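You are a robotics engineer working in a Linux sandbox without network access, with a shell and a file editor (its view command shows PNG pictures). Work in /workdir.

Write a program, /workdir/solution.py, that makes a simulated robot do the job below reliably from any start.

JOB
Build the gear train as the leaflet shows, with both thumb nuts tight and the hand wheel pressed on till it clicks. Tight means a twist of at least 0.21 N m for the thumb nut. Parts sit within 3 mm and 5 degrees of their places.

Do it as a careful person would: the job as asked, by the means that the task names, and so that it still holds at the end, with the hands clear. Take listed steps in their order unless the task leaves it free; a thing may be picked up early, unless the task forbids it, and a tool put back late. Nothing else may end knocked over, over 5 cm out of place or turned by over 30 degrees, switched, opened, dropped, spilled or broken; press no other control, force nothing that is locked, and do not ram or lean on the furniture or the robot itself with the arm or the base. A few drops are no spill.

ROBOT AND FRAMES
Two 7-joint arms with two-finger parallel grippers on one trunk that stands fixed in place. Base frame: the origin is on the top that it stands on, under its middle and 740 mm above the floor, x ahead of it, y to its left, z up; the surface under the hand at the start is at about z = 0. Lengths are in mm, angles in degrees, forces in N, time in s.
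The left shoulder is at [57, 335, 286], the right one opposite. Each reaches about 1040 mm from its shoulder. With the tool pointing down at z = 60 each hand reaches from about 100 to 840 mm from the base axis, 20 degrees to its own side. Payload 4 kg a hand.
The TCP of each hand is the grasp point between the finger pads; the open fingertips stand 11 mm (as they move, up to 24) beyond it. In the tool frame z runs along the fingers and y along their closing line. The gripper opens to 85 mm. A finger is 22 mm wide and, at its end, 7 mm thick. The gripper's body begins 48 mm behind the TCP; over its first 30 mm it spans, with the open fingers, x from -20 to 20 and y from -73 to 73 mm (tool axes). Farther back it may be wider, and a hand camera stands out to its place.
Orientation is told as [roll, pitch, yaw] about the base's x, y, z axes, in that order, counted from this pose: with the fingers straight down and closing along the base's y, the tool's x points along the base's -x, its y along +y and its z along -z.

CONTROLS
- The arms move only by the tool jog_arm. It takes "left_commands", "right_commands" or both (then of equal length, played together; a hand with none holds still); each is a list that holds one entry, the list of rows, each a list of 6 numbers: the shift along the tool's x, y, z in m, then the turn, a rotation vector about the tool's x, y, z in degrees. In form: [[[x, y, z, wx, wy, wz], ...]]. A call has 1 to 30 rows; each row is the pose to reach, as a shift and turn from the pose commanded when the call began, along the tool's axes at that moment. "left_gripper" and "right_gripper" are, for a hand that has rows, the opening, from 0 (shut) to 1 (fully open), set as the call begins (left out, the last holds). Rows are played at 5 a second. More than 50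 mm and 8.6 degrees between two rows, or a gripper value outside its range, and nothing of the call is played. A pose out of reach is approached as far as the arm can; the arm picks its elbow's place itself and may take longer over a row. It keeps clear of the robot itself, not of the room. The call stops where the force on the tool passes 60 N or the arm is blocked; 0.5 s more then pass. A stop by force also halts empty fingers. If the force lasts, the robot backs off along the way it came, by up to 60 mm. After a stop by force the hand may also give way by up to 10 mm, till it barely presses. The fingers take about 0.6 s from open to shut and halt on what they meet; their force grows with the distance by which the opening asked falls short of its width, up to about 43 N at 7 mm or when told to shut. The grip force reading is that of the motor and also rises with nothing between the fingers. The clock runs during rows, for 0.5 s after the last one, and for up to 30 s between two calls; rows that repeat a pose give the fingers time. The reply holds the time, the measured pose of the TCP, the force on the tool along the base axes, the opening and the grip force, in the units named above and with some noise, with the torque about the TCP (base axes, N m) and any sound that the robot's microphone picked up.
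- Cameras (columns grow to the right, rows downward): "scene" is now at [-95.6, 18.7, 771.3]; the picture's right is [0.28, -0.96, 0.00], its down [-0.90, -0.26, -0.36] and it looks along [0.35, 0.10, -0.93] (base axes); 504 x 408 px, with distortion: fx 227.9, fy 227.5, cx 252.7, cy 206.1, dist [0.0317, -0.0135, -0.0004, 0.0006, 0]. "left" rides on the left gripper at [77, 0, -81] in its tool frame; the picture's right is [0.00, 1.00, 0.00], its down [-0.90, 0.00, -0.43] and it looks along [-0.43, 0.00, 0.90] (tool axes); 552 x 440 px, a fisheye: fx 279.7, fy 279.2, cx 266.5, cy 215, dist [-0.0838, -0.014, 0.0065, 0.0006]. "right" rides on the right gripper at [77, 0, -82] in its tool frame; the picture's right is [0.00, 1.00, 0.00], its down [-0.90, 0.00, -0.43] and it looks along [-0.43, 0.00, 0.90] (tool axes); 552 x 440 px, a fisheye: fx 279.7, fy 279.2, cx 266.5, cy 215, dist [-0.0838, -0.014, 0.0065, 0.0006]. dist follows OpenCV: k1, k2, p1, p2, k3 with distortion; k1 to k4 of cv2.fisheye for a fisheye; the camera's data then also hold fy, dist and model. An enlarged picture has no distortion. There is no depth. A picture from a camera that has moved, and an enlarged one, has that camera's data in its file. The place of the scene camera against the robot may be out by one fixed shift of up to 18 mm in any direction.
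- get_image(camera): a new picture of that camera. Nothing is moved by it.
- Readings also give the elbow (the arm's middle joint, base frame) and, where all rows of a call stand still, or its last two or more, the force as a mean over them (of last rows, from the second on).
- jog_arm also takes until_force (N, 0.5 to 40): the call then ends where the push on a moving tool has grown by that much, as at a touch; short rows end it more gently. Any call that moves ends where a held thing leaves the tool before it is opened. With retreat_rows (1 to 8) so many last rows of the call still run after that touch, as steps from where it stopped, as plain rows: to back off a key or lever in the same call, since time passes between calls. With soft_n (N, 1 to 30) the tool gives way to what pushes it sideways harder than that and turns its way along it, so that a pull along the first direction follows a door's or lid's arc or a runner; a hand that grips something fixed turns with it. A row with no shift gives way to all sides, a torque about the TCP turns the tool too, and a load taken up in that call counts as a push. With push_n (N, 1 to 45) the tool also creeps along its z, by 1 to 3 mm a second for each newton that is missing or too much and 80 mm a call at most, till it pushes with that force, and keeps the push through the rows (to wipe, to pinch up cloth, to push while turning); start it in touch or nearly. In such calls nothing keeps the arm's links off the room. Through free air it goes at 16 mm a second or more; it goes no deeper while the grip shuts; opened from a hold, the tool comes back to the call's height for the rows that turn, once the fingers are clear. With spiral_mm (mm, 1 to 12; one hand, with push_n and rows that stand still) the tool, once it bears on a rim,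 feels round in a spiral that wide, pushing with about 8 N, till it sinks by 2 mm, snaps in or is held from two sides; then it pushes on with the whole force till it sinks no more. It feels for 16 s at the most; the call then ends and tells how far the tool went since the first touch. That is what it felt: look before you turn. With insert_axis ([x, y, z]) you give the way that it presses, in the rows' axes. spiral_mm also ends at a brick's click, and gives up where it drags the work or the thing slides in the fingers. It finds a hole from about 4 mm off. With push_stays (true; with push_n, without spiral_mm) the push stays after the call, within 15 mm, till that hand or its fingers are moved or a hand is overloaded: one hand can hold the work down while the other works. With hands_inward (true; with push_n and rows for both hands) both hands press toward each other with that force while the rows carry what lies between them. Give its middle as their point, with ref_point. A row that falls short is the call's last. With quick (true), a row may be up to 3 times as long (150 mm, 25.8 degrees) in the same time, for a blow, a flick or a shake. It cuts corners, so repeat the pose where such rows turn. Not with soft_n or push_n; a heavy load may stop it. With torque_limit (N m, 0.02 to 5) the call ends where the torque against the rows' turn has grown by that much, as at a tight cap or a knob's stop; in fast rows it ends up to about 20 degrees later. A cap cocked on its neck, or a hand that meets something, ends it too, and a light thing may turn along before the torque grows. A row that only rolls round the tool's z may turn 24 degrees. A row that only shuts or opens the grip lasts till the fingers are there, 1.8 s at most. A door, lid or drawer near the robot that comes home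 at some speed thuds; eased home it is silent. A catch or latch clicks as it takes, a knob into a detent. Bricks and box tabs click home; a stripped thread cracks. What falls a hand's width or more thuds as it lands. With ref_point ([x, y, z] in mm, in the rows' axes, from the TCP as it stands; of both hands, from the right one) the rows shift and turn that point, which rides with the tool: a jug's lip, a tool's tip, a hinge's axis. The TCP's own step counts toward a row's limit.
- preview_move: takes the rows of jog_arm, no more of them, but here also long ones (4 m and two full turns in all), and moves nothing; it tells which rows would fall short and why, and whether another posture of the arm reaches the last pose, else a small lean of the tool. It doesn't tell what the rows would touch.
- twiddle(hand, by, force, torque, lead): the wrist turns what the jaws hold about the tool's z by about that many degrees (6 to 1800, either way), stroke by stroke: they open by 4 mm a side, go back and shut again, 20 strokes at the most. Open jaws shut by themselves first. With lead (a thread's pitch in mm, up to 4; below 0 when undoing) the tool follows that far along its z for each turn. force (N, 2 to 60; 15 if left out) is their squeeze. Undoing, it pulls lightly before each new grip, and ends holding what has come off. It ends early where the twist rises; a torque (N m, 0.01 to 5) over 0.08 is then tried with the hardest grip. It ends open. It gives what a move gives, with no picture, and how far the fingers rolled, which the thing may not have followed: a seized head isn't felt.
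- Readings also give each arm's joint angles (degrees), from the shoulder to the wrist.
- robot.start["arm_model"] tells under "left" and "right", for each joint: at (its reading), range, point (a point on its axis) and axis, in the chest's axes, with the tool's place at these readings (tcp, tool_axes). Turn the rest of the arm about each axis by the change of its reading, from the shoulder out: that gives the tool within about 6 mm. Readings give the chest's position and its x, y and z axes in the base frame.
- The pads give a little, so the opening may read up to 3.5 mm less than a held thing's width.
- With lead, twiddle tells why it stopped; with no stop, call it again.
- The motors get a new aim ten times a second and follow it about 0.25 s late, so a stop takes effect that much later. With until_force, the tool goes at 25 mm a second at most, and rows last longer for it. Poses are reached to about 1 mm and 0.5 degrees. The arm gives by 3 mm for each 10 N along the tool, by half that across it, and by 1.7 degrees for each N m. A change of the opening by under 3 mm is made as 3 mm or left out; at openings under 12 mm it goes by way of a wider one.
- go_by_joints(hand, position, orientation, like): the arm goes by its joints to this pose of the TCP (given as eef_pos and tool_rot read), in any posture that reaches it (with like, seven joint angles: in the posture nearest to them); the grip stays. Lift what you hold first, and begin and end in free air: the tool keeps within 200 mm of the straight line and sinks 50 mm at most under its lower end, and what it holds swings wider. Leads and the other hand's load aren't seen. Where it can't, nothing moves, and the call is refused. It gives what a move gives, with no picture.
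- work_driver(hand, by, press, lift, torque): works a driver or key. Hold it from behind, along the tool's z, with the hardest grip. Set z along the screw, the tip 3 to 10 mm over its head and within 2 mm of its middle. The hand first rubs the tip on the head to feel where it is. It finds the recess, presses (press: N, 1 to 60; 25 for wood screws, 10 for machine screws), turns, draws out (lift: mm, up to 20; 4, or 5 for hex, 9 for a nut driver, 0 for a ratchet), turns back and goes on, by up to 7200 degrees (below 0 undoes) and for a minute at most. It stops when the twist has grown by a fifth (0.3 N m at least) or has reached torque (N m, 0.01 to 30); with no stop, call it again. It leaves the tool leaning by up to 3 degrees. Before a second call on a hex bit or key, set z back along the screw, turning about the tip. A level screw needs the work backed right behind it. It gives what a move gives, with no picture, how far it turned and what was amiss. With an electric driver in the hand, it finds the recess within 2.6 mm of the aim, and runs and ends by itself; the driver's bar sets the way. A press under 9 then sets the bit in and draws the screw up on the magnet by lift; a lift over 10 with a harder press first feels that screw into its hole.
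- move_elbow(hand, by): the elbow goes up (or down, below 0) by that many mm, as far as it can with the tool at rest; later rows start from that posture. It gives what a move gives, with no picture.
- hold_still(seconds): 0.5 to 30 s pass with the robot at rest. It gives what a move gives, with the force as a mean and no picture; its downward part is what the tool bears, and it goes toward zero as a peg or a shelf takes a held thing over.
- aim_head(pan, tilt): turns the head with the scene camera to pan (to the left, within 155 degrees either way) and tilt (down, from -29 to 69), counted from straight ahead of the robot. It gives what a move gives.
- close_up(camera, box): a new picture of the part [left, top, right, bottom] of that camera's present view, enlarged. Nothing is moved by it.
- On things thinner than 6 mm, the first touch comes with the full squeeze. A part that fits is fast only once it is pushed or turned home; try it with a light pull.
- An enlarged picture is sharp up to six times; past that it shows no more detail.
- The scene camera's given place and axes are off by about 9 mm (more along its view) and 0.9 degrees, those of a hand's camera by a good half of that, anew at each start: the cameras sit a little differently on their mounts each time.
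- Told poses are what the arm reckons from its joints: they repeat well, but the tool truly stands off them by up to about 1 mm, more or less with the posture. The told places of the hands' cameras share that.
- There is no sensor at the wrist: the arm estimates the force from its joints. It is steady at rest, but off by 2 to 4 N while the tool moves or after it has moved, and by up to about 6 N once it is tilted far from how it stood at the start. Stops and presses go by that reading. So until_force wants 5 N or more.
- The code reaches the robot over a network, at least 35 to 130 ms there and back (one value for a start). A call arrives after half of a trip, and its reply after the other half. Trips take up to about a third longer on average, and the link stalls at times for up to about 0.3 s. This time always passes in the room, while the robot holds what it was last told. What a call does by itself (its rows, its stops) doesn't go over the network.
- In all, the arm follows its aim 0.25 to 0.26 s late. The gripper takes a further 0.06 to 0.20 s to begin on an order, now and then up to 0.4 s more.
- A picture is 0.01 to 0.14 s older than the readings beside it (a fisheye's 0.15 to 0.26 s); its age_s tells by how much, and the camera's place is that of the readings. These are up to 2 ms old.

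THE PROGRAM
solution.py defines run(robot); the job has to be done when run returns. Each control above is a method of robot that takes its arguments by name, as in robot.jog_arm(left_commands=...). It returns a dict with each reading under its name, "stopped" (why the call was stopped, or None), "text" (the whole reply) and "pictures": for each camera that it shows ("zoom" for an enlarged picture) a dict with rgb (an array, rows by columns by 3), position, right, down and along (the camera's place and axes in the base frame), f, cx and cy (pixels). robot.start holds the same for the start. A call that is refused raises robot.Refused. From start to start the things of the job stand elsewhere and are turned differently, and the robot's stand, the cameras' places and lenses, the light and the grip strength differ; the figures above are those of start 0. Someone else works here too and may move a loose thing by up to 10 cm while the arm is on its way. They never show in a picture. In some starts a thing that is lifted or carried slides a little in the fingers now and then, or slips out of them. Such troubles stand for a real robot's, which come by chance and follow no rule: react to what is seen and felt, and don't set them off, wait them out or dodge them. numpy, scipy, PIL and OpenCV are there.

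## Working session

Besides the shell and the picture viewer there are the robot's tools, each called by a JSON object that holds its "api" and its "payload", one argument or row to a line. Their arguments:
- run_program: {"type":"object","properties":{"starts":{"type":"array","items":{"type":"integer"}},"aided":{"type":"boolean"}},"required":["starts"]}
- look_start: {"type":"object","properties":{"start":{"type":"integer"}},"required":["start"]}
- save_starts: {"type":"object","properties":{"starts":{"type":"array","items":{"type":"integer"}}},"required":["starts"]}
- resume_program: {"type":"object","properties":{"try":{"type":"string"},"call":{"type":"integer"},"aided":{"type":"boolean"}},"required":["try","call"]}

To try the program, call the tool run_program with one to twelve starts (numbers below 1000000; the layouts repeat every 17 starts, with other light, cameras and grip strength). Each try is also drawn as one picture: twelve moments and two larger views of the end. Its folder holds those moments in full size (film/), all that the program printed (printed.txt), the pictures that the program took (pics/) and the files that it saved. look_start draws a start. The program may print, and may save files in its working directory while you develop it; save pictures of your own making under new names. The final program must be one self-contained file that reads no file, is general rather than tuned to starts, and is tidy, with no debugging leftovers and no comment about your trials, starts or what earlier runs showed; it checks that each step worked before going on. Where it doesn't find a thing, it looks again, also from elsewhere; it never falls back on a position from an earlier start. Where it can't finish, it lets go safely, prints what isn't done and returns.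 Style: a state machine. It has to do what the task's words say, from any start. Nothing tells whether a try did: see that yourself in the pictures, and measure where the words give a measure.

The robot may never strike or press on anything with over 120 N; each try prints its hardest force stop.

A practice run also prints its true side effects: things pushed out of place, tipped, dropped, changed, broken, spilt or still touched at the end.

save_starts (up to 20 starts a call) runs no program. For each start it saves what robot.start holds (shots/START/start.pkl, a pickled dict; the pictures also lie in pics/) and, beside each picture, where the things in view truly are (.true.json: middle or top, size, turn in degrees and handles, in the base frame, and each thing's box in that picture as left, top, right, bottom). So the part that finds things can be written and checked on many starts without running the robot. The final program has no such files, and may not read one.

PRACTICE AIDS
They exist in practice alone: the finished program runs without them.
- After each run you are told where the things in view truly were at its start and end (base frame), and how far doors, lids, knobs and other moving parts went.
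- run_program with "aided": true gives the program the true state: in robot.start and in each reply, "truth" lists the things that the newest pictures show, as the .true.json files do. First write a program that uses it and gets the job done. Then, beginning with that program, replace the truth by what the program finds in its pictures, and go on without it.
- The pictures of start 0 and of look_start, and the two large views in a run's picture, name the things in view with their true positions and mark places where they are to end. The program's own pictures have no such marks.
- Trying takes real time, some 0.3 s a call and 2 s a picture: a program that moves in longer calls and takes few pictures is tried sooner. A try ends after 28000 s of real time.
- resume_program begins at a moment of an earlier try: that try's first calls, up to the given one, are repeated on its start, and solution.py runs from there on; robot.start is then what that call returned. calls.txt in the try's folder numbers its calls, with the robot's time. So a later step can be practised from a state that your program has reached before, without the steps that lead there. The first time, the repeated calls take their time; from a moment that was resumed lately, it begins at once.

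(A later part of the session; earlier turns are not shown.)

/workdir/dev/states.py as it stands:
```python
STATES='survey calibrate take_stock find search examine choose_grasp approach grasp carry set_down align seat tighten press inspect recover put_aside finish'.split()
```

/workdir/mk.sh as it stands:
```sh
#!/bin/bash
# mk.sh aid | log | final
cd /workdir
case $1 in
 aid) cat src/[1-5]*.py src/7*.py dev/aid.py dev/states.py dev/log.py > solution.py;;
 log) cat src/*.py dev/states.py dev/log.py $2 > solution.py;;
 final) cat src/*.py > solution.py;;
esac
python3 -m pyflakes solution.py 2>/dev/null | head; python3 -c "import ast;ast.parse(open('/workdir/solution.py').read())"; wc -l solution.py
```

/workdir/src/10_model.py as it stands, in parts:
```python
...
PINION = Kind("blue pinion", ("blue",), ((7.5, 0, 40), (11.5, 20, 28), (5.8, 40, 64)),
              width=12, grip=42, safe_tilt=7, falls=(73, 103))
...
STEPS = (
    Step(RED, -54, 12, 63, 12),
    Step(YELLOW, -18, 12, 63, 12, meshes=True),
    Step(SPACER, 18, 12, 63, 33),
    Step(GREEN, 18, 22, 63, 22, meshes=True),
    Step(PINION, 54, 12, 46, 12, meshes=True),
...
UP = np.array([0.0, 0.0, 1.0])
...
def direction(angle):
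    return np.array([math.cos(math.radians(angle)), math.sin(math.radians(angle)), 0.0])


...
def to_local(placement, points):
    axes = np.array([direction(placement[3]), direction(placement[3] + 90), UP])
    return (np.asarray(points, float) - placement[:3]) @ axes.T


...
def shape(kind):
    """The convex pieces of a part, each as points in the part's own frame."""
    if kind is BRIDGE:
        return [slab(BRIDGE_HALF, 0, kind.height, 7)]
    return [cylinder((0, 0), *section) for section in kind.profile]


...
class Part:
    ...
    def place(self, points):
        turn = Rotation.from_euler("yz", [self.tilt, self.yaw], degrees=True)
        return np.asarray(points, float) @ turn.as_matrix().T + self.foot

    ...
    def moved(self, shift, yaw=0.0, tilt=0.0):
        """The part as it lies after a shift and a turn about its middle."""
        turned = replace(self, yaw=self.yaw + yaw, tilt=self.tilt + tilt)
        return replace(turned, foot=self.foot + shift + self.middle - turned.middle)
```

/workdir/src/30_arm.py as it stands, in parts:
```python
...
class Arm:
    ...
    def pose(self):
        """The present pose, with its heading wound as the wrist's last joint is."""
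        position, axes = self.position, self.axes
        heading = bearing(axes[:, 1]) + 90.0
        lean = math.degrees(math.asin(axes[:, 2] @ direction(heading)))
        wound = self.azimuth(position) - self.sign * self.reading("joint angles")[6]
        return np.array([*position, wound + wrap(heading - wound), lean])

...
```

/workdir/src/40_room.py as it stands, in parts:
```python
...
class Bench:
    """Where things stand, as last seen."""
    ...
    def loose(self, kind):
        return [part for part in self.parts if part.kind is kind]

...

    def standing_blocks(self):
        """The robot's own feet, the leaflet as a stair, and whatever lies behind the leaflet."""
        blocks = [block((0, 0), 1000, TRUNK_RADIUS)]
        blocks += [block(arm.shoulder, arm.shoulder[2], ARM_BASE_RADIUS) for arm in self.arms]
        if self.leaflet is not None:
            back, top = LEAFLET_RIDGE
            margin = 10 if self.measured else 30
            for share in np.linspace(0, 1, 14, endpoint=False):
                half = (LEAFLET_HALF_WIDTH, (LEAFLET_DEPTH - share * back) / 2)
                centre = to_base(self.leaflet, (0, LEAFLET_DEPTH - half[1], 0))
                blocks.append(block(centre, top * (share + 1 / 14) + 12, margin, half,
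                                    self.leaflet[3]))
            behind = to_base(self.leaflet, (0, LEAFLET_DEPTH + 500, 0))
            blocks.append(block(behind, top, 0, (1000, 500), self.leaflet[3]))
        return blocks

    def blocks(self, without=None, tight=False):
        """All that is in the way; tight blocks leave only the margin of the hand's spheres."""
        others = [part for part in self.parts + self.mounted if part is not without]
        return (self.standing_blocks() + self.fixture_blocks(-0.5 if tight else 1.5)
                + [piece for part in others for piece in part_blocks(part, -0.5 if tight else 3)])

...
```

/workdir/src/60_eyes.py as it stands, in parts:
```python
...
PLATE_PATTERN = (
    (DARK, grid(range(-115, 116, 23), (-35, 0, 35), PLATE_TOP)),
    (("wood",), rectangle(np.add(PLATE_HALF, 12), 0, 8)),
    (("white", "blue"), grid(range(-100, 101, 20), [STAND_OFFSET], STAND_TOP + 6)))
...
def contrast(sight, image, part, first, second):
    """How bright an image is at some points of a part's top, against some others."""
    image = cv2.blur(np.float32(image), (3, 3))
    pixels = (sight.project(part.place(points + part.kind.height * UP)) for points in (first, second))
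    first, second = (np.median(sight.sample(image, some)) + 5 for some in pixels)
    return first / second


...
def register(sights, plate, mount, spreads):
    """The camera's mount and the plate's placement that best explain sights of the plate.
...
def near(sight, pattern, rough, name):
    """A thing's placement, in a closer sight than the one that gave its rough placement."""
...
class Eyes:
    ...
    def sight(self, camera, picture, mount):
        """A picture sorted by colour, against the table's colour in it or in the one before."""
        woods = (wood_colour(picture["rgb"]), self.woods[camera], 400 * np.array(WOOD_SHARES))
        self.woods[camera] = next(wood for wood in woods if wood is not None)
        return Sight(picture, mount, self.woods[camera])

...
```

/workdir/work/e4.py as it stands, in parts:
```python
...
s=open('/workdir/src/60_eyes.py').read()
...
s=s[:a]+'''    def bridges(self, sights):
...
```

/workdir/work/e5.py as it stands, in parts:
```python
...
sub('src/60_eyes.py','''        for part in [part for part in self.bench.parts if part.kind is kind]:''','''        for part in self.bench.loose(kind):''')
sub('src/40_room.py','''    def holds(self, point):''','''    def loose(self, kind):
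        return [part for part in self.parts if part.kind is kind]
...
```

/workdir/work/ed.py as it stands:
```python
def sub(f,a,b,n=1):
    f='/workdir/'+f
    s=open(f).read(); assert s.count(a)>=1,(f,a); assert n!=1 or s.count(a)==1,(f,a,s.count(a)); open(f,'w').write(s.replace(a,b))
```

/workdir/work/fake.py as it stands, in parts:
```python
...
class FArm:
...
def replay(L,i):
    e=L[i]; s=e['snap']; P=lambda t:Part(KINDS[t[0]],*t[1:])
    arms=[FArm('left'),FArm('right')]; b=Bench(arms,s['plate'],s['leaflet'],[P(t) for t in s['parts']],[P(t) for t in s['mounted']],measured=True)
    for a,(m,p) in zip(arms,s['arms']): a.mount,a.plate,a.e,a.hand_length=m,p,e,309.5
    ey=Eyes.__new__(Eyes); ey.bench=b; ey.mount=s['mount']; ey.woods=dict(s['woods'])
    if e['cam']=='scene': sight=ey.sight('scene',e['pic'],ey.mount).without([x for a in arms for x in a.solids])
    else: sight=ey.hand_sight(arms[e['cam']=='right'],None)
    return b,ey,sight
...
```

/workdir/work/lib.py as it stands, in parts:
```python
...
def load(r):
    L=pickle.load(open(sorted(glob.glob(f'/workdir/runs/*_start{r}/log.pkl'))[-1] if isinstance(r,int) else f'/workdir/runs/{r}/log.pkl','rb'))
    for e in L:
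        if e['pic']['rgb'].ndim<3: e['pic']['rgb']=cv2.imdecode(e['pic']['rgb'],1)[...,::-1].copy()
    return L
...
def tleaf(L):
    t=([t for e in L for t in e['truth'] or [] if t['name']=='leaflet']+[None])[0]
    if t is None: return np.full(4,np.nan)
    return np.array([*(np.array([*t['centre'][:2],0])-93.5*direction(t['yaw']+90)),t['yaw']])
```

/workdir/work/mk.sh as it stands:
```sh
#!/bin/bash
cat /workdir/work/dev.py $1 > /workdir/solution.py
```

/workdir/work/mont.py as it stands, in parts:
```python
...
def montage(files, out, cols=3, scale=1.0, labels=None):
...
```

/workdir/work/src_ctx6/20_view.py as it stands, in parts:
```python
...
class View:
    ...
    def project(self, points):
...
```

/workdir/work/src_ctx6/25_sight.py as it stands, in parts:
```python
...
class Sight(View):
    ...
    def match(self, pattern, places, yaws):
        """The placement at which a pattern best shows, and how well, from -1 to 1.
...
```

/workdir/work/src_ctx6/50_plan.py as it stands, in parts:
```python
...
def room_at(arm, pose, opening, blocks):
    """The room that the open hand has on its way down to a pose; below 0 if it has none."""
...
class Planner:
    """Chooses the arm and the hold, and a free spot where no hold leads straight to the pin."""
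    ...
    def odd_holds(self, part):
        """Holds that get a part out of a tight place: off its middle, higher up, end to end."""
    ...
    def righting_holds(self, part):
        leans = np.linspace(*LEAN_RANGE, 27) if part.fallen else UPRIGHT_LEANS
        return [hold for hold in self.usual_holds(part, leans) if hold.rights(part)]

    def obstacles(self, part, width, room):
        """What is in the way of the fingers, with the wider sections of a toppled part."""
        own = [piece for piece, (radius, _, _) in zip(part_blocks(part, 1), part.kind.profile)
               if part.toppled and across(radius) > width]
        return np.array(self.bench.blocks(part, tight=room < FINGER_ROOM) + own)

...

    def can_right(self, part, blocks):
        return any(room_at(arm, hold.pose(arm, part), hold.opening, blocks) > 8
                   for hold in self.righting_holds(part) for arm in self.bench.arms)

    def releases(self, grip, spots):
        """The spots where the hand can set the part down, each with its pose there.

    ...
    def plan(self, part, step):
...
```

```bash
cd /workdir/work; cat > t_case.py <<'EOF'
from fake import *
import re
def last_pic(r,pat,nth=0):
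    f=sorted(glob.glob(f'/workdir/runs/*_start{r}/detail.txt'))[-1]; pic=None; out=[]; part=None
    for l in open(f):
        m=re.match(r'\s+pic (\d+)',l)
        if m: pic=int(m[1])
        if l.startswith('   part'): part=l.strip()
        if pat in l: out.append((pic,part))
    return out[nth]
if __name__=='__main__':
    ims=[];labs=[]
    for a in sys.argv[1:]:
        r,pat=a.split(':'); r=int(r); i,part=last_pic(r,pat); L=load(r); print(r,i,part)
        for j in (i-2,i-1,i):
            im=L[j]['pic']['rgb'][...,::-1]; k=300/max(im.shape); o=np.zeros((300,300,3),np.uint8); s=cv2.resize(im,None,fx=k,fy=k,interpolation=cv2.INTER_AREA); o[:s.shape[0],:s.shape[1]]=s[:300,:300]; ims.append(o); labs.append(f'{r} {j} {L[j]["state"]}')
    montage(ims,'/workdir/work/m.png',6,1,labs)
EOF
python3 t_case.py "150:SETBACK the fingers met" "151:SETBACK no arm" "154:SETBACK no arm" "146:SETBACK no arm" "154:SETBACK it is not on its pin" "154:FAILED"; cat t_mc.py
```

```text
150 83 part thumb nut [353.3 188.7  10. ] yaw -0 tilt -0 q 0.95 checked | err [ 1.3 -0.3 -0.5] tilt 0
151 147 part hand wheel [291.8  95.   18.2] yaw 276 tilt 55 q 0.98 checked | err [-0.2  0.1 -0.5] tilt 53
154 31 part blue pinion [402.9   3.9  20. ] yaw 31 tilt 103 q 0.96 checked | err [-0.5  0.1 -0.1] tilt 103
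146 45 part blue pinion [253.7 115.5  39.2] yaw 100 tilt 123 q 0.96 checked | err [ 0.1 -0.   1.9] tilt 119
154 182 part hand wheel [ 219.4 -132.3    0. ] yaw -0 tilt 0 q 0.93 checked | err [-1.6  1.7  0. ] tilt 0
154 79 part short spacer [580.9 305.7  -0. ] yaw -0 tilt 0 q 0.98  | err [-1.1  3.7 -0. ] tilt 0
from fake import *
import collections
FArm.reaches=lambda s,w:True; FArm.raise_elbow=lambda s:None; FArm.parked=True
FArm.pose=property(lambda s:np.array([*(s.shoulder+370*direction(80*s.sign))[:2],320,80*s.sign,0.]))
Bench.give_way_to=lambda s,a:None; Bench.is_table=lambda s,p:p[0]>-100
rng=np.random.default_rng(int(sys.argv[1])); stats=collections.Counter(); fails=[]
for r in (123,124,125,127,128,131,133,135):
    L=load(r); i=[i for i,e in enumerate(L) if e['state']=='approach'][0]
    for n in range(int(sys.argv[2])):
        b,ey,_=replay(L,i); k=n%11; step=STEPS[k]
        for s in STEPS[:k]:
            c=[p for p in b.parts if p.kind is s.kind]
            if c: b.parts.remove(c[0])
            b.mounted.append(Part(s.kind,to_base(b.plate,(s.station,0,s.seat)),b.plate[3]))
        c=[p for p in b.parts if p.kind is step.kind]
        if not c or step.kind is BRIDGE: continue
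        b.parts.remove(c[0]); blocks=b.blocks(tight=True); pin=to_base(b.plate,(step.station,0,0))
        def free(p):
            pts=np.concatenate([p.place(disc((0,0,z),across(rr)/2)) for rr,lo,hi in p.kind.profile for z in np.linspace(lo,hi,6)]); pts[:,2]=np.maximum(pts[:,2],p.bottom)+1
            return clearances(blocks,pts).min()>.5
        while True:
            at=c[0].foot+(pin-c[0].foot)*rng.random()**2+np.r_[rng.normal(0,15,2),0]; at[2]=b.floor(at)
            p=Part(step.kind,np.zeros(3),rng.uniform(0,360),rng.choice([0,*step.kind.falls,step.kind.falls[-1]])); p=p.moved(at-p.middle*(1,1,0)-p.bottom*UP)
            if free(p): break
        d=direction(rng.uniform(0,360))
        for _ in range(int(rng.uniform(0,120 if p.fallen else 20))):
            q=p.moved(d)
            if not free(q) or b.floor(q.middle)!=at[2]: break
            p=q
        b.parts.append(p); t0=time.time()
        try:
            pl=Planner(b).plan(p,step); h=pl.hold
            res='straight' if pl.spot is None else 'right' if h.rights(p) else 'end' if h.turn(p)%180 else 'shift'
            res+='T'*(h.room<16)
        except Setback:
            res='FAIL'; print(r,step.kind.name,'tilt',p.tilt,'base',p.middle.round(),'local',to_local(b.plate,p.middle).round(),'yaw',round(wrap(p.yaw-b.plate[3])),'leaf',to_local(b.leaflet,p.middle).round(),[round(distance(a.shoulder,p.middle)) for a in b.arms]); fails.append((b,p,step))
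        stats[res]+=1; stats['tmax']=max(stats['tmax'],round(time.time()-t0))
print(stats)
```

View /workdir/work/m.png

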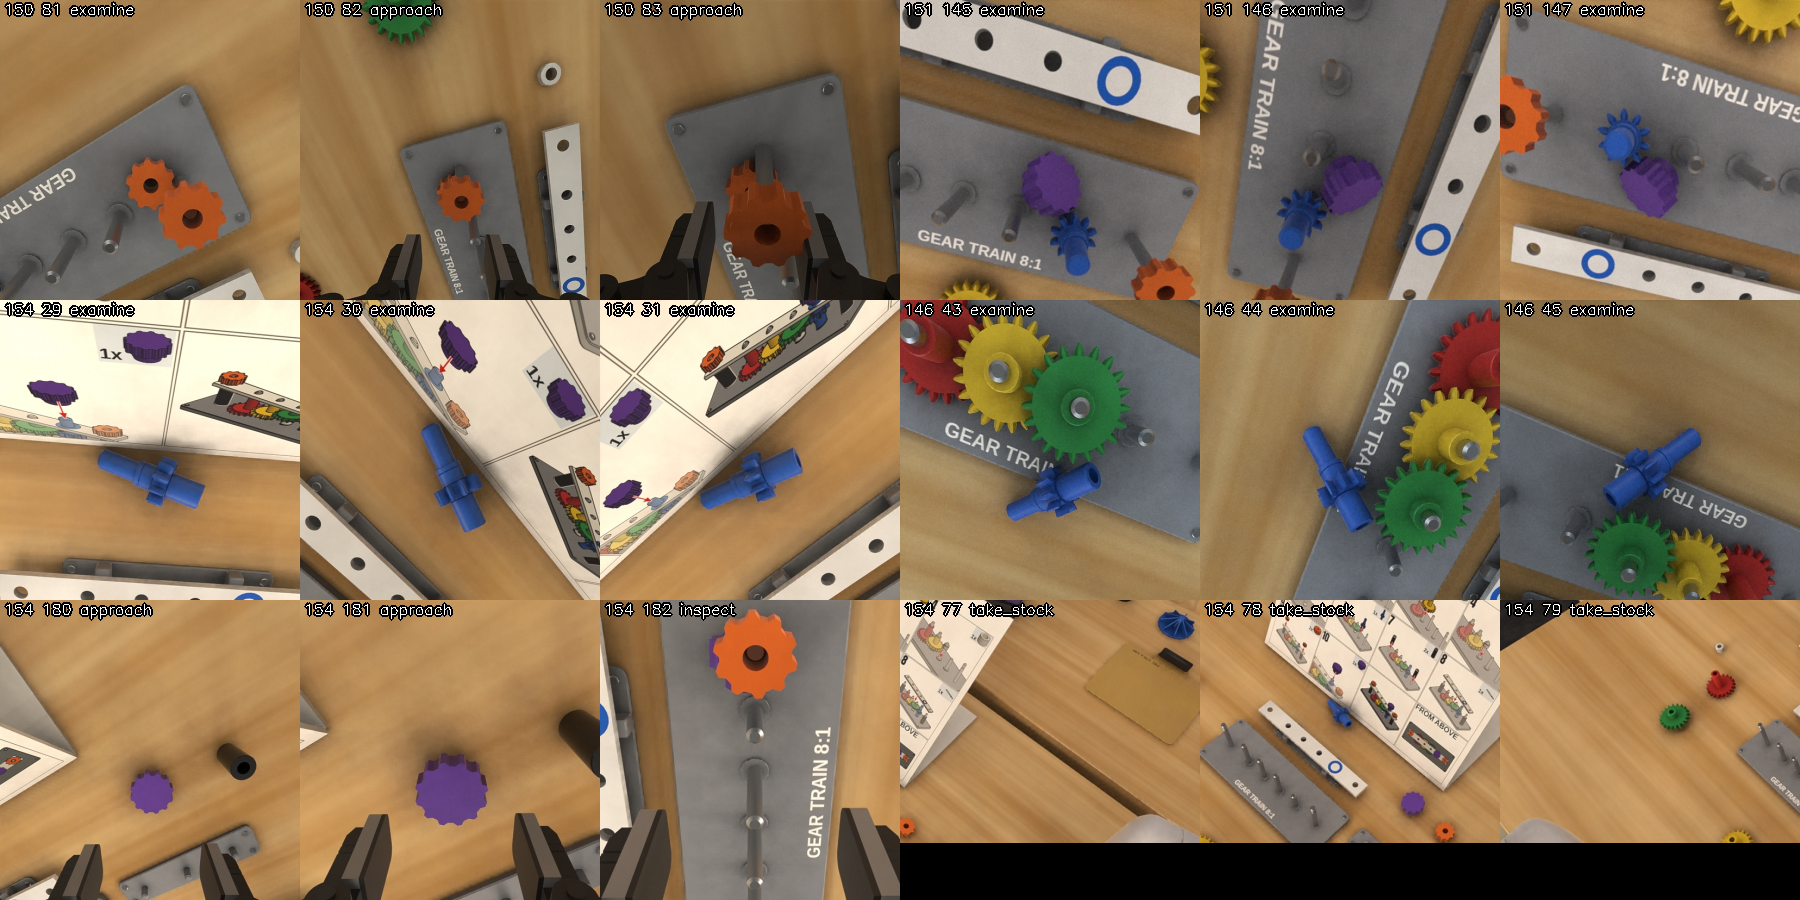

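```bash
cd /workdir/work; cat > t_why.py <<'EOF'
from fake import *
FArm.reaches=lambda s,w:True; FArm.raise_elbow=lambda s:None; FArm.parked=True
FArm.pose=property(lambda s:np.array([*(s.shoulder+370*direction(80*s.sign))[:2],320,80*s.sign,0.]))
Bench.give_way_to=lambda s,a:None; Bench.is_table=lambda s,p:p[0]>-100
for r,i,kind in (('025_start154',32,PINION),('024_start146',46,PINION)):
    L=load(r); b,ey,_=replay(L,i); p=b.loose(kind)[0]; P=Planner(b); step=[s for s in STEPS if s.kind is kind][0]
    print(r,p.foot,p.tilt,p.bottom,'leaf',to_local(b.leaflet,[p.foot,p.place((0,0,64))]),'leaf err',b.leaflet-tleaf(L))
    for name,holds in (('right',P.righting_holds(p)),('odd',P.odd_holds(p))):
        for arm in b.arms:
            rooms=[room_at(arm,h.pose(arm,p),h.opening,P.obstacles(p,h.width,h.room)) for h in holds]
            if not rooms: print('  none',name); continue
            k=np.argmax(rooms); print('  ',name,arm.side,round(rooms[k],1),sum(np.array(rooms)>0),np.array(list(vars(holds[k]).values())))
    try: print(P.plan(p,step).hold)
    except Setback as e: print(e)
EOF
python3 t_why.py
```

```text
025_start154 [402.87   3.92  20.05] 103.00022134598504 0.0003817741762581761 leaf [[ 30.13 -28.01  20.05]
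 [-30.24 -12.38   5.65]] leaf err [  6.07   2.86   0.   360.77]
   right left -35.9 0 [ 31.26 -40.    24.    24.76  16.     0.     0.  ]
   right right -35.9 0 [ 31.26 -40.    24.    24.76  16.     0.     0.  ]
   odd left -2.1 0 [301.26  36.    32.    64.    16.    -8.     0.  ]
   odd right -2.1 0 [301.26  36.    32.    64.    16.    -8.     0.  ]
no arm can take the blue pinion
024_start146 [253.65 115.47  39.19] 122.80087591703123 -0.3548055438903148 leaf [[  43.16 -220.07   39.19]
 [  11.83 -263.8     4.52]] leaf err [  5.48   2.14   0.   360.27]
  none right
  none right
   odd left 2.7 22 [99.65  0.   43.   15.8  16.    0.    3.  ]
   odd right 8.9 72 [ 99.65 -36.    67.    11.99  16.     0.     3.  ]
no arm can take the blue pinion
```

```bash
cd /workdir/work; cat > e7.py <<'EOF'
from ed import sub
sub('src/40_room.py','''    def standing_blocks(self):''','''    def standing_blocks(self, tight=False):''')
sub('src/40_room.py','''            margin = 10 if self.measured else 30
''','''            margin = 1 if tight else 10 if self.measured else 30
''')
sub('src/40_room.py','''top * (share + 1 / 14) + 12, margin, half,''','''top * (share + 1 / 14) + margin, margin, half,''')
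sub('src/40_room.py','''        return (self.standing_blocks() + self''','''        return (self.standing_blocks(tight) + self''')
sub('src/50_plan.py','''    def can_right(self, part, blocks):
        return any(''','''    def can_right(self, part, blocks):
        """Whether a hand can stand the part up, once it has settled on the table."""
        tilt = min((0, *part.kind.falls), key=lambda tilt: abs(tilt - part.tilt))
        part = part.moved(0 * UP, tilt=tilt - part.tilt)
        part = part.moved(-part.bottom * UP)
        return any(''')
EOF
python3 e7.py; python3 t_why.py; (timeout 550 python3 t_mc.py 11 22 > mc1.txt &  timeout 550 python3 t_mc.py 12 22 > mc2.txt; wait); cat mc1.txt mc2.txt
```

```text
025_start154 [402.87   3.92  20.05] 103.00022134598504 0.0003817741762581761 leaf [[ 30.13 -28.01  20.05]
 [-30.24 -12.38   5.65]] leaf err [  6.07   2.86   0.   360.77]
   right left -35.9 0 [ 31.26 -40.    24.    24.76  16.     0.     0.  ]
   right right -35.9 0 [ 31.26 -40.    24.    24.76  16.     0.     0.  ]
   odd left 7.1 16 [301.26  36.    32.    64.     7.    -8.     6.  ]
   odd right 7.1 36 [301.26  36.    32.    64.     7.    -8.     6.  ]
Hold(heading=np.float64(121.25804488109324), lean=0, level=32.0, width=64, room=7.0, aside=8, rise=0)
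024_start146 [253.65 115.47  39.19] 122.80087591703123 -0.3548055438903148 leaf [[  43.16 -220.07   39.19]
 [  11.83 -263.8     4.52]] leaf err [  5.48   2.14   0.   360.27]
  none right
  none right
   odd left 2.7 22 [99.65  0.   43.   15.8  16.    0.    3.  ]
   odd right 8.9 72 [ 99.65 -36.    67.    11.99  16.     0.     3.  ]
Hold(heading=np.float64(99.64924988965151), lean=0, level=np.float64(37.0), width=11.992, room=16.0, aside=0.0, rise=0)
135 red gear tilt 121.0 base [605. 197.  22.] local [-216.  213.   22.] yaw 81 leaf [-237.   15.   22.] [565, 763]
Counter({'right': 83, 'straight': 46, 'tmax': 35, 'shift': 18, 'end': 9, 'rightT': 2, 'shiftT': 1, 'FAIL': 1})
133 red gear tilt 121.0 base [125. 297.  22.] local [  -0. -247.   22.] yaw 16 leaf [ -19. -444.   22.] [78, 636]
133 red gear tilt 121.0 base [ 34. 234.  22.] local [ 109. -267.   22.] yaw -131 leaf [  90. -466.   22.] [103, 570]
135 hand wheel tilt 55.0 base [ 60. -41.  16.] local [338.  -3.  16.] yaw -141 leaf [ 320. -190.   16.] [377, 294]
Counter({'right': 84, 'straight': 38, 'tmax': 18, 'shift': 16, 'end': 8, 'endT': 5, 'rightT': 4, 'FAIL': 3, 'shiftT': 1, 'straightT': 1})
```

```bash
cd /workdir; ./mk.sh final; awk 'length>100{print FILENAME":"FNR": "$0}' src/*.py; python3 - <<'EOF'
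import ast,re
s=open('/workdir/solution.py').read(); t=ast.parse(s)
names=set()
for n in ast.walk(t):
    if isinstance(n,(ast.FunctionDef,ast.ClassDef)): names.add(n.name)
for n in t.body:
    if isinstance(n,ast.Assign):
        for x in ast.walk(n.targets[0]):
            if isinstance(x,ast.Name): names.add(x.id)
print([n for n in names if len(re.findall(r'\b'+n+r'\b',s))<2])
EOF
python3 --version; grep -n "^# -----" -B3 solution.py | head -60
```

```text
1944 solution.py
src/50_plan.py:275:             for spot, goal in itertools.islice(self.releases(grip, spots if there else []), 0, 9, 3):
src/60_eyes.py:64:     """Of the ways that a part may lie, the first, unless another clearly suits the sights better."""
src/60_eyes.py:98:     pixels = (sight.project(part.place(points + part.kind.height * UP)) for points in (first, second))
src/60_eyes.py:174:         self.whole = self.sight("scene", self.link("get_image", camera="scene")["pictures"]["scene"],
src/60_eyes.py:179:         _, plate = register([sight], near(sight, PLATE_PATTERN, rough, "plate"), self.mount, (0, 0, 10))
src/60_eyes.py:200:         rough = np.mean([near(sight, PLATE_PATTERN, self.bench.plate, "plate") for sight in sights], 0)
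['__call__']
Python 3.13.15
16-from scipy.ndimage import map_coordinates
17-from scipy.spatial.transform import Rotation
18-
19:# ---------------------------------------------------------------------------- the kit
--
109-TOOTH_HEIGHT = 10.0
110-THREAD_LEAD = 1.25
111-
112:# ---------------------------------------------------------------------------- geometry
--
263-        return replace(turned, foot=self.foot + shift + self.middle - turned.middle)
264-
265-
266:# ---------------------------------------------------------------------------- pictures
--
310-    return link("close_up", camera=name, box=box)["pictures"]["zoom"]
311-
312-
313:# ---------------------------------------------------------------------------- outlines
--
526-    return changes
527-
528-
529:# ---------------------------------------------------------------------------- the arms
--
765-        return enlarge(self.link, self.side, View(whole, self.mount), points, 0.8)
766-
767-
768:# ---------------------------------------------------------------------------- the bench
--
971-                yield pose
972-
973-
974:# ---------------------------------------------------------------------------- planning
--
1268-        raise Setback(f"no arm can take the {part.kind.name}")
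1269-
1270-
1271:# ---------------------------------------------------------------------------- finding things
--
1591-        return replace(part, checked=True) if part.quality > 0.5 else None
1592-
1593-
1594:# ---------------------------------------------------------------------------- the job
```

```bash
cd /workdir/work; cat > e8.py <<'EOF'
from ed import sub
sub('src/50_plan.py','''            for spot, goal in itertools.islice(self.releases(grip, spots if there else []), 0, 9, 3):
''','''            releases = self.releases(grip, spots if there else [])
            for spot, goal in itertools.islice(releases, 0, 9, 3):
''')
sub('src/60_eyes.py','''"""Of the ways that a part may lie, the first, unless another clearly suits the sights better."""''','''"""Of the ways that a part may lie, the first, unless another matches clearly better."""''')
sub('src/60_eyes.py','''    image = cv2.blur(np.float32(image), (3, 3))
    pixels = (sight.project(part.place(points + part.kind.height * UP)) for points in (first, second))
''','''    image, top = cv2.blur(np.float32(image), (3, 3)), part.kind.height * UP
    pixels = (sight.project(part.place(points + top)) for points in (first, second))
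''')
sub('src/60_eyes.py','''        self.whole = self.sight("scene", self.link("get_image", camera="scene")["pictures"]["scene"],
                                self.mount)
''','''        picture = self.link("get_image", camera="scene")["pictures"]["scene"]
        self.whole = self.sight("scene", picture, self.mount)
''')
sub('src/60_eyes.py','''        _, plate = register([sight], near(sight, PLATE_PATTERN, rough, "plate"), self.mount, (0, 0, 10))
''','''        rough = near(sight, PLATE_PATTERN, rough, "plate")
        _, plate = register([sight], rough, self.mount, (0, 0, 10))
''')
sub('src/60_eyes.py','''        rough = np.mean([near(sight, PLATE_PATTERN, self.bench.plate, "plate") for sight in sights], 0)
        arm.mount, arm.plate = register(sights, rough, arm.mount, (4, 0.7, 10))''','''        rough = [near(sight, PLATE_PATTERN, self.bench.plate, "plate") for sight in sights]
        arm.mount, arm.plate = register(sights, np.mean(rough, 0), arm.mount, (4, 0.7, 10))''')
EOF
python3 e8.py; cd ..; ./mk.sh log
```

```text
2018 solution.py
```

{"api": "run_program", "payload": {
  "starts": [155,156,157,158,159,160,161,162,163,164],
  "aided": true
}}

```text
start 155: the program ran to its end; ended at 1005 s after 427 calls; force stops 0; side effects: none; picture: runs/026_start155/film.png
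truly, at the start (base frame, mm): red gear middle [514.0, 227.0, 20.0], turned -25.0 degrees; yellow gear middle [401.0, 408.0, 20.0], turned -168.0 degrees; green gear middle [157.0, 196.0, 15.0], turned -157.0 degrees; short spacer middle [314.0, 353.0, 5.0], turned 136.0 degrees; blue pinion middle [245.0, 154.0, 32.0], turned 101.0 degrees; long pillar middle [89.0, -19.0, 21.0], turned -178.0 degrees; long pillar middle [113.0, 118.0, 21.0], turned 18.0 degrees; bearing bridge middle [325.0, 28.0, 19.0], turned -135.0 degrees; thumb nut middle [212.0, -99.0, 8.0], turned 50.0 degrees; thumb nut middle [308.0, -58.0, 8.0], turned -179.0 degrees; hand wheel middle [171.0, -191.0, 11.0], turned 143.0 degrees; leaflet middle [465.0, -104.0, 133.0], turned -133.0 degrees; cordless heat gun power switch middle [659.0, -350.0, 195.0], turned to -12.0 degrees (shut -12.0, open 12.0)
truly, at the end (base frame, mm): red gear middle [304.0, 127.0, 32.0], turned 34.0 degrees; yellow gear middle [278.0, 101.0, 32.0], turned 36.0 degrees; green gear middle [252.0, 75.0, 37.0], turned 167.0 degrees; short spacer middle [252.0, 76.0, 17.0], turned -6.0 degrees; blue pinion middle [227.0, 50.0, 44.0], turned 71.0 degrees; long pillar middle [196.0, 18.0, 31.0], turned 104.0 degrees; long pillar middle [335.0, 158.0, 31.0], turned -25.0 degrees; bearing bridge middle [265.0, 89.0, 56.0], turned -135.0 degrees; thumb nut middle [196.0, 19.0, 66.0], turned -23.0 degrees; thumb nut middle [334.0, 158.0, 66.0], turned 115.0 degrees; hand wheel middle [227.0, 50.0, 77.0], turned 82.0 degrees; filament spool middle [247.0, -771.0, 33.0], turned 45.0 degrees; build plate middle [439.0, -623.0, 20.0], turned 45.0 degrees
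truly, parts that move: cordless heat gun power switch turns from -12 (shut) to 12 (open) degrees: -12 at the start, -12 to -12 on the way, -12 at the end
S SLIDE thumb nut align [-1.7  0.9  0.7] 0
calls 360 cpu 16

start 156: the program ran to its end; ended at 1130 s after 507 calls; force stops 0; side effects: none; picture: runs/026_start156/film.png
truly, at the start (base frame, mm): red gear middle [330.0, 368.0, 20.0], turned -55.0 degrees; yellow gear middle [243.0, 577.0, 20.0], turned -163.0 degrees; green gear middle [227.0, 460.0, 15.0], turned -154.0 degrees; short spacer middle [138.0, 327.0, 5.0], turned -103.0 degrees; blue pinion middle [373.0, 96.0, 32.0], turned -89.0 degrees; long pillar middle [354.0, 305.0, 21.0], turned -85.0 degrees; long pillar middle [357.0, 140.0, 21.0], turned -163.0 degrees; bearing bridge middle [310.0, 200.0, 19.0], turned -90.0 degrees; thumb nut middle [48.0, 201.0, 8.0], turned -26.0 degrees; thumb nut middle [322.0, 5.0, 8.0], turned -163.0 degrees; hand wheel middle [171.0, -153.0, 11.0], turned -86.0 degrees; leaflet middle [510.0, 215.0, 133.0], turned -89.0 degrees; pliers middle [748.0, 401.0, 18.0], turned 90.0 degrees
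truly, at the end (base frame, mm): red gear middle [225.0, 254.0, 32.0], turned -39.0 degrees; yellow gear middle [225.0, 218.0, 32.0], turned 92.0 degrees; green gear middle [225.0, 182.0, 37.0], turned 83.0 degrees; short spacer middle [225.0, 182.0, 17.0], turned 46.0 degrees; blue pinion middle [225.0, 146.0, 44.0], turned -57.0 degrees; long pillar middle [225.0, 298.0, 31.0], turned -175.0 degrees; long pillar middle [225.0, 102.0, 31.0], turned 110.0 degrees; bearing bridge middle [224.0, 201.0, 56.0], turned -90.0 degrees; thumb nut middle [225.0, 298.0, 66.0], turned -149.0 degrees; thumb nut middle [225.0, 102.0, 66.0], turned -127.0 degrees; hand wheel middle [225.0, 146.0, 77.0], turned -101.0 degrees; stepper driver middle [104.0, -770.0, 16.0], turned -90.0 degrees; stepper driver middle [156.0, -795.0, 16.0], turned 90.0 degrees; fan bridge middle [222.0, -805.0, 24.0], turned -90.0 degrees; stepper driver middle [104.0, -820.0, 16.0], turned 90.0 degrees; stepper driver middle [156.0, -845.0, 16.0], turned -90.0 degrees
truly, parts that move: cordless heat gun power switch turns from -12 (shut) to 12 (open) degrees: -12 at the start, -12 to -12 on the way, -12 at the end
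S calls 425 cpu 19

start 157: the program ran to its end; ended at 973 s after 410 calls; force stops 0; side effects: none; picture: runs/026_start157/film.png
truly, at the start (base frame, mm): red gear middle [162.0, -274.0, 20.0], turned -42.0 degrees; yellow gear middle [89.0, 84.0, 20.0], turned -88.0 degrees; green gear middle [197.0, -17.0, 15.0], turned 115.0 degrees; short spacer middle [26.0, -138.0, 5.0], turned 18.0 degrees; blue pinion middle [181.0, -183.0, 32.0], turned -146.0 degrees; long pillar middle [518.0, -190.0, 21.0], turned -30.0 degrees; long pillar middle [342.0, -377.0, 21.0], turned 58.0 degrees; bearing bridge middle [361.0, -134.0, 19.0], turned -45.0 degrees; thumb nut middle [451.0, -156.0, 8.0], turned -128.0 degrees; thumb nut middle [411.0, -451.0, 8.0], turned 109.0 degrees; hand wheel middle [579.0, -322.0, 11.0], turned 165.0 degrees; leaflet middle [501.0, 6.0, 133.0], turned -45.0 degrees; cordless heat gun power switch middle [738.0, 199.0, 195.0], turned to -12.0 degrees (shut -12.0, open 12.0)
truly, at the end (base frame, mm): red gear middle [262.0, -156.0, 32.0], turned -71.0 degrees; yellow gear middle [288.0, -182.0, 32.0], turned 148.0 degrees; green gear middle [313.0, -207.0, 37.0], turned 145.0 degrees; short spacer middle [313.0, -207.0, 17.0], turned 70.0 degrees; blue pinion middle [339.0, -233.0, 44.0], turned -117.0 degrees; long pillar middle [370.0, -263.0, 31.0], turned 45.0 degrees; long pillar middle [231.0, -126.0, 31.0], turned -153.0 degrees; bearing bridge middle [301.0, -195.0, 56.0], turned -45.0 degrees; thumb nut middle [231.0, -125.0, 66.0], turned -43.0 degrees; thumb nut middle [370.0, -264.0, 66.0], turned 82.0 degrees; hand wheel middle [339.0, -233.0, 77.0], turned 121.0 degrees
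truly, parts that move: cordless heat gun power switch turns from -12 (shut) to 12 (open) degrees: -12 at the start, -12 to -12 on the way, -12 at the end
calls 345 cpu 16

start 158: the program ran to its end; ended at 1137 s after 500 calls; force stops 0; side effects: none; picture: runs/026_start158/film.png
truly, at the start (base frame, mm): red gear middle [225.0, 259.0, 20.0], turned 138.0 degrees; yellow gear middle [111.0, 8.0, 20.0], turned -75.0 degrees; green gear middle [180.0, 93.0, 15.0], turned 11.0 degrees; short spacer middle [188.0, -6.0, 5.0], turned 22.0 degrees; blue pinion middle [494.0, -470.0, 32.0], turned 149.0 degrees; long pillar middle [461.0, -84.0, 21.0], turned 92.0 degrees; long pillar middle [526.0, -210.0, 21.0], turned -161.0 degrees; bearing bridge middle [361.0, -64.0, 19.0], turned -45.0 degrees; thumb nut middle [497.0, -135.0, 8.0], turned 6.0 degrees; thumb nut middle [289.0, -270.0, 8.0], turned -140.0 degrees; hand wheel middle [246.0, -221.0, 11.0], turned 92.0 degrees; leaflet middle [540.0, 28.0, 133.0], turned -44.0 degrees; cordless heat gun power switch middle [738.0, 270.0, 195.0], turned to -12.0 degrees (shut -12.0, open 12.0); cordless heat gun middle [779.0, 251.0, 99.0], turned -25.0 degrees
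truly, at the end (base frame, mm): red gear middle [262.0, -85.0, 32.0], turned -157.0 degrees; yellow gear middle [288.0, -111.0, 32.0], turned 179.0 degrees; green gear middle [313.0, -137.0, 37.0], turned -99.0 degrees; short spacer middle [313.0, -137.0, 17.0], turned 34.0 degrees; blue pinion middle [339.0, -162.0, 44.0], turned 120.0 degrees; long pillar middle [231.0, -54.0, 31.0], turned -26.0 degrees; long pillar middle [370.0, -193.0, 31.0], turned 139.0 degrees; bearing bridge middle [301.0, -124.0, 56.0], turned -45.0 degrees; thumb nut middle [370.0, -193.0, 66.0], turned 62.0 degrees; thumb nut middle [231.0, -54.0, 66.0], turned -117.0 degrees; hand wheel middle [339.0, -162.0, 77.0], turned 134.0 degrees
truly, parts that move: cordless heat gun power switch turns from -12 (shut) to 12 (open) degrees: -12 at the start, -12 to -12 on the way, -12 at the end
E R E M E R E S calls 418 cpu 22

start 159: the program ran to its end; ended at 979 s after 416 calls; force stops 0; side effects: none; picture: runs/026_start159/film.png
truly, at the start (base frame, mm): red gear middle [170.0, 12.0, 20.0], turned -139.0 degrees; yellow gear middle [136.0, 109.0, 20.0], turned -8.0 degrees; green gear middle [112.0, -138.0, 15.0], turned 133.0 degrees; short spacer middle [295.0, 3.0, 5.0], turned 40.0 degrees; blue pinion middle [419.0, -112.0, 32.0], turned 53.0 degrees; long pillar middle [287.0, -352.0, 21.0], turned 14.0 degrees; long pillar middle [502.0, -244.0, 21.0], turned 163.0 degrees; bearing bridge middle [361.0, -134.0, 19.0], turned -45.0 degrees; thumb nut middle [376.0, -324.0, 8.0], turned -39.0 degrees; thumb nut middle [198.0, -261.0, 8.0], turned -158.0 degrees; hand wheel middle [445.0, -514.0, 11.0], turned 26.0 degrees; leaflet middle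 [501.0, 6.0, 133.0], turned -45.0 degrees; cordless heat gun power switch middle [738.0, 199.0, 195.0], turned to -12.0 degrees (shut -12.0, open 12.0)
truly, at the end (base frame, mm): red gear middle [262.0, -156.0, 32.0], turned -112.0 degrees; yellow gear middle [288.0, -181.0, 32.0], turned -127.0 degrees; green gear middle [313.0, -207.0, 37.0], turned -171.0 degrees; short spacer middle [313.0, -207.0, 17.0], turned 101.0 degrees; blue pinion middle [339.0, -233.0, 44.0], turned 79.0 degrees; long pillar middle [231.0, -125.0, 31.0], turned 54.0 degrees; long pillar middle [370.0, -264.0, 31.0], turned 108.0 degrees; bearing bridge middle [301.0, -195.0, 56.0], turned -45.0 degrees; thumb nut middle [370.0, -264.0, 66.0], turned -19.0 degrees; thumb nut middle [231.0, -125.0, 66.0], turned -134.0 degrees; hand wheel middle [339.0, -233.0, 77.0], turned 12.0 degrees
truly, parts that move: cordless heat gun power switch turns from -12 (shut) to 12 (open) degrees: -12 at the start, -12 to -12 on the way, -12 at the end
calls 350 cpu 15

start 160: the program ran to its end; ended at 981 s after 399 calls; force stops 0; side effects: none; picture: runs/026_start160/film.png
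truly, at the start (base frame, mm): red gear middle [462.0, 255.0, 20.0], turned -41.0 degrees; yellow gear middle [167.0, 189.0, 20.0], turned -60.0 degrees; green gear middle [321.0, 301.0, 15.0], turned -167.0 degrees; short spacer middle [576.0, 302.0, 5.0], turned -73.0 degrees; blue pinion middle [2.0, -109.0, 32.0], turned -71.0 degrees; long pillar middle [227.0, -84.0, 21.0], turned 13.0 degrees; long pillar middle [381.0, 2.0, 21.0], turned -177.0 degrees; bearing bridge middle [361.0, 64.0, 19.0], turned -135.0 degrees; thumb nut middle [233.0, 228.0, 8.0], turned -50.0 degrees; thumb nut middle [111.0, 112.0, 8.0], turned -78.0 degrees; hand wheel middle [209.0, -179.0, 11.0], turned -114.0 degrees; leaflet middle [508.0, -68.0, 133.0], turned -134.0 degrees
truly, at the end (base frame, mm): red gear middle [339.0, 162.0, 32.0], turned 21.0 degrees; yellow gear middle [313.0, 137.0, 32.0], turned -88.0 degrees; green gear middle [288.0, 111.0, 37.0], turned -119.0 degrees; short spacer middle [288.0, 111.0, 17.0], turned -13.0 degrees; long pillar middle [231.0, 54.0, 31.0], turned -48.0 degrees; long pillar middle [370.0, 193.0, 31.0], turned -133.0 degrees; bearing bridge middle [301.0, 125.0, 56.0], turned -135.0 degrees; thumb nut middle [370.0, 193.0, 66.0], turned -77.0 degrees; thumb nut middle [231.0, 54.0, 66.0], turned -135.0 degrees; hand wheel middle [262.0, 86.0, 77.0], turned -175.0 degrees; filament spool middle [283.0, -735.0, 33.0], turned 45.0 degrees
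truly, parts that move: cordless heat gun power switch turns from -12 (shut) to 12 (open) degrees: -12 at the start, -12 to -12 on the way, -12 at the end
SLIDE green gear align [-0.6  2.1 -0.1] 0
calls 338 cpu 15

start 161: the program ran to its end; ended at 1022 s after 424 calls; force stops 0; side effects: none; picture: runs/026_start161/film.png
truly, at the start (base frame, mm): red gear middle [467.0, 246.0, 20.0], turned -90.0 degrees; yellow gear middle [352.0, 276.0, 20.0], turned 71.0 degrees; green gear middle [164.0, 104.0, 15.0], turned 132.0 degrees; short spacer middle [649.0, 197.0, 5.0], turned 16.0 degrees; blue pinion middle [208.0, 150.0, 32.0], turned -31.0 degrees; long pillar middle [26.0, -81.0, 21.0], turned 120.0 degrees; long pillar middle [131.0, 26.0, 21.0], turned -67.0 degrees; bearing bridge middle [361.0, 64.0, 19.0], turned -135.0 degrees; thumb nut middle [241.0, -138.0, 8.0], turned -116.0 degrees; thumb nut middle [290.0, -89.0, 8.0], turned -94.0 degrees; hand wheel middle [30.0, -206.0, 11.0], turned 131.0 degrees; leaflet middle [506.0, -79.0, 133.0], turned -136.0 degrees; cordless heat gun power switch middle [694.0, -314.0, 195.0], turned to -12.0 degrees (shut -12.0, open 12.0); cordless heat gun middle [675.0, -355.0, 99.0], turned -115.0 degrees
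truly, at the end (base frame, mm): red gear middle [339.0, 162.0, 32.0], turned -34.0 degrees; yellow gear middle [314.0, 136.0, 32.0], turned 134.0 degrees; green gear middle [288.0, 111.0, 37.0], turned 118.0 degrees; short spacer middle [288.0, 111.0, 17.0], turned 52.0 degrees; blue pinion middle [262.0, 86.0, 44.0], turned -49.0 degrees; long pillar middle [231.0, 55.0, 31.0], turned 95.0 degrees; long pillar middle [370.0, 193.0, 31.0], turned -97.0 degrees; bearing bridge middle [300.0, 124.0, 56.0], turned -135.0 degrees; thumb nut middle [231.0, 54.0, 66.0], turned -174.0 degrees; thumb nut middle [370.0, 193.0, 66.0], turned -154.0 degrees; hand wheel middle [262.0, 86.0, 77.0], turned -154.0 degrees; filament spool middle [283.0, -735.0, 33.0], turned 45.0 degrees
truly, parts that move: cordless heat gun power switch turns from -12 (shut) to 12 (open) degrees: -12 at the start, -12 to -12 on the way, -12 at the end
S calls 356 cpu 16

start 162: the program ran to its end; ended at 308 s after 226 calls; force stops 0; side effects: none; picture: runs/026_start162/film.png
truly, at the start (base frame, mm): red gear middle [158.0, 223.0, 20.0], turned -38.0 degrees; yellow gear middle [384.0, 184.0, 20.0], turned 23.0 degrees; green gear middle [477.0, 246.0, 15.0], turned 128.0 degrees; short spacer middle [289.0, 264.0, 5.0], turned 56.0 degrees; blue pinion middle [179.0, 160.0, 32.0], turned 38.0 degrees; long pillar middle [272.0, -106.0, 21.0], turned -38.0 degrees; long pillar middle [185.0, -149.0, 21.0], turned 96.0 degrees; bearing bridge middle [290.0, -7.0, 19.0], turned -135.0 degrees; thumb nut middle [148.0, -239.0, 8.0], turned -17.0 degrees; thumb nut middle [-3.0, -268.0, 8.0], turned -29.0 degrees; hand wheel middle [64.0, 62.0, 11.0],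 turned -118.0 degrees; leaflet middle [436.0, -129.0, 133.0], turned -133.0 degrees; cordless heat gun power switch middle [623.0, -385.0, 195.0], turned to -12.0 degrees (shut -12.0, open 12.0)
truly, at the end (base frame, mm): red gear middle [268.0, 91.0, 32.0], turned -68.0 degrees; yellow gear middle [243.0, 66.0, 32.0], turned 20.0 degrees; green gear middle [477.0, 246.0, 15.0], turned 128.0 degrees; short spacer middle [321.0, 240.0, 7.0], turned -60.0 degrees; blue pinion middle [179.0, 160.0, 32.0], turned 38.0 degrees; long pillar middle [272.0, -106.0, 21.0], turned -38.0 degrees; long pillar middle [185.0, -149.0, 21.0], turned 96.0 degrees; bearing bridge middle [290.0, -7.0, 19.0], turned -135.0 degrees; thumb nut middle [148.0, -239.0, 8.0], turned -17.0 degrees; thumb nut middle [-3.0, -268.0, 8.0], turned -29.0 degrees; leaflet middle [436.0, -129.0, 133.0], turned -133.0 degrees
truly, parts that move: cordless heat gun power switch turns from -12 (shut) to 12 (open) degrees: -12 at the start, -12 to -12 on the way, -12 at the end
short spacer: the right arm was stopped in row 4 (right hand): the held thing left the tool
E R SLIDE short spacer carry [-2.3 -0.1 -0.9] 178
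short spacer: the right arm fell short
short spacer: the right arm fell short
short spacer: the right arm fell short
short spacer: the right arm fell short
short spacer: the right arm fell short
short spacer: the right arm fell short
short spacer: the right arm fell short
short spacer: the right arm fell short
short spacer: the right arm fell short
short spacer: the right arm fell short
short spacer: the right arm fell short
short spacer: the right arm fell short
short spacer: the right arm fell short
short spacer: the right arm fell short
short spacer: the right arm fell short
short spacer: the right arm fell short
short spacer: the right arm fell short
While clearing the hands: the right arm fell short
Not done: short spacer, green gear, blue pinion, long pillar, long pillar, bearing bridge, thumb nut, thumb nut, hand wheel
calls 195 cpu 11

start 163: the program ran to its end; ended at 1074 s after 469 calls; force stops 0; side effects: none; picture: runs/026_start163/film.png
truly, at the start (base frame, mm): red gear middle [502.0, 298.0, 20.0], turned 93.0 degrees; yellow gear middle [233.0, 219.0, 20.0], turned -130.0 degrees; green gear middle [238.0, 407.0, 15.0], turned -33.0 degrees; short spacer middle [498.0, 159.0, 5.0], turned 54.0 degrees; blue pinion middle [136.0, 41.0, 32.0], turned 164.0 degrees; long pillar middle [437.0, 53.0, 21.0], turned -146.0 degrees; long pillar middle [18.0, -114.0, 21.0], turned 17.0 degrees; bearing bridge middle [361.0, 64.0, 19.0], turned -135.0 degrees; thumb nut middle [254.0, -81.0, 8.0], turned -105.0 degrees; thumb nut middle [87.0, -27.0, 8.0], turned 71.0 degrees; hand wheel middle [199.0, -107.0, 11.0], turned 41.0 degrees; leaflet middle [501.0, -77.0, 133.0], turned -135.0 degrees; cordless heat gun power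 switch middle [694.0, -314.0, 195.0], turned to -12.0 degrees (shut -12.0, open 12.0)
truly, at the end (base frame, mm): red gear middle [339.0, 162.0, 32.0], turned 140.0 degrees; yellow gear middle [314.0, 137.0, 32.0], turned -146.0 degrees; green gear middle [288.0, 111.0, 37.0], turned -9.0 degrees; short spacer middle [288.0, 111.0, 17.0], turned 53.0 degrees; blue pinion middle [262.0, 86.0, 44.0], turned 134.0 degrees; long pillar middle [369.0, 193.0, 31.0], turned 160.0 degrees; long pillar middle [231.0, 54.0, 31.0], turned 1.0 degrees; bearing bridge middle [301.0, 124.0, 56.0], turned -135.0 degrees; thumb nut middle [370.0, 193.0, 66.0], turned -110.0 degrees; thumb nut middle [231.0, 54.0, 66.0], turned 27.0 degrees; hand wheel middle [262.0, 86.0, 77.0], turned -19.0 degrees; filament spool middle [283.0, -735.0, 33.0], turned 45.0 degrees
truly, parts that move: cordless heat gun power switch turns from -12 (shut) to 12 (open) degrees: -12 at the start, -12 to -12 on the way, -12 at the end
S calls 395 cpu 17

start 164: the program ran to its end; ended at 1480 s after 697 calls; force stops 0; side effects: none; picture: runs/026_start164/film.png
truly, at the start (base frame, mm): red gear middle [122.0, 182.0, 20.0], turned 4.0 degrees; yellow gear middle [198.0, 262.0, 20.0], turned -30.0 degrees; green gear middle [313.0, 367.0, 15.0], turned -124.0 degrees; short spacer middle [400.0, 30.0, 5.0], turned 129.0 degrees; blue pinion middle [43.0, -180.0, 32.0], turned -162.0 degrees; long pillar middle [258.0, 217.0, 21.0], turned -69.0 degrees; long pillar middle [184.0, -25.0, 27.0], turned -92.0 degrees; bearing bridge middle [361.0, 64.0, 19.0], turned -135.0 degrees; thumb nut middle [365.0, -15.0, 8.0], turned -70.0 degrees; thumb nut middle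 [263.0, -201.0, 8.0], turned 24.0 degrees; hand wheel middle [98.0, 98.0, 11.0], turned -178.0 degrees; leaflet middle [514.0, -68.0, 133.0], turned -134.0 degrees
truly, at the end (base frame, mm): red gear middle [339.0, 162.0, 32.0], turned -26.0 degrees; yellow gear middle [313.0, 136.0, 32.0], turned -64.0 degrees; green gear middle [288.0, 111.0, 37.0], turned -93.0 degrees; short spacer middle [288.0, 111.0, 17.0], turned 67.0 degrees; blue pinion middle [262.0, 86.0, 44.0], turned -167.0 degrees; long pillar middle [370.0, 193.0, 31.0], turned -100.0 degrees; long pillar middle [232.0, 54.0, 31.0], turned -72.0 degrees; bearing bridge middle [301.0, 124.0, 56.0], turned -135.0 degrees; thumb nut middle [370.0, 193.0, 66.0], turned -146.0 degrees; thumb nut middle [231.0, 54.0, 66.0], turned 10.0 degrees; hand wheel middle [262.0, 86.0, 77.0], turned 136.0 degrees; filament spool middle [283.0, -735.0, 33.0], turned 45.0 degrees
truly, parts that move: cordless heat gun power switch turns from -12 (shut) to 12 (open) degrees: -12 at the start, -12 to -12 on the way, -12 at the end
E S Rt short spacer: no arm can take the short spacer
E E hand wheel: it is not home
hand wheel: it is not on its pin
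hand wheel: it is nowhere to be seen
S Not done: hand wheel
calls 575 cpu 30
```

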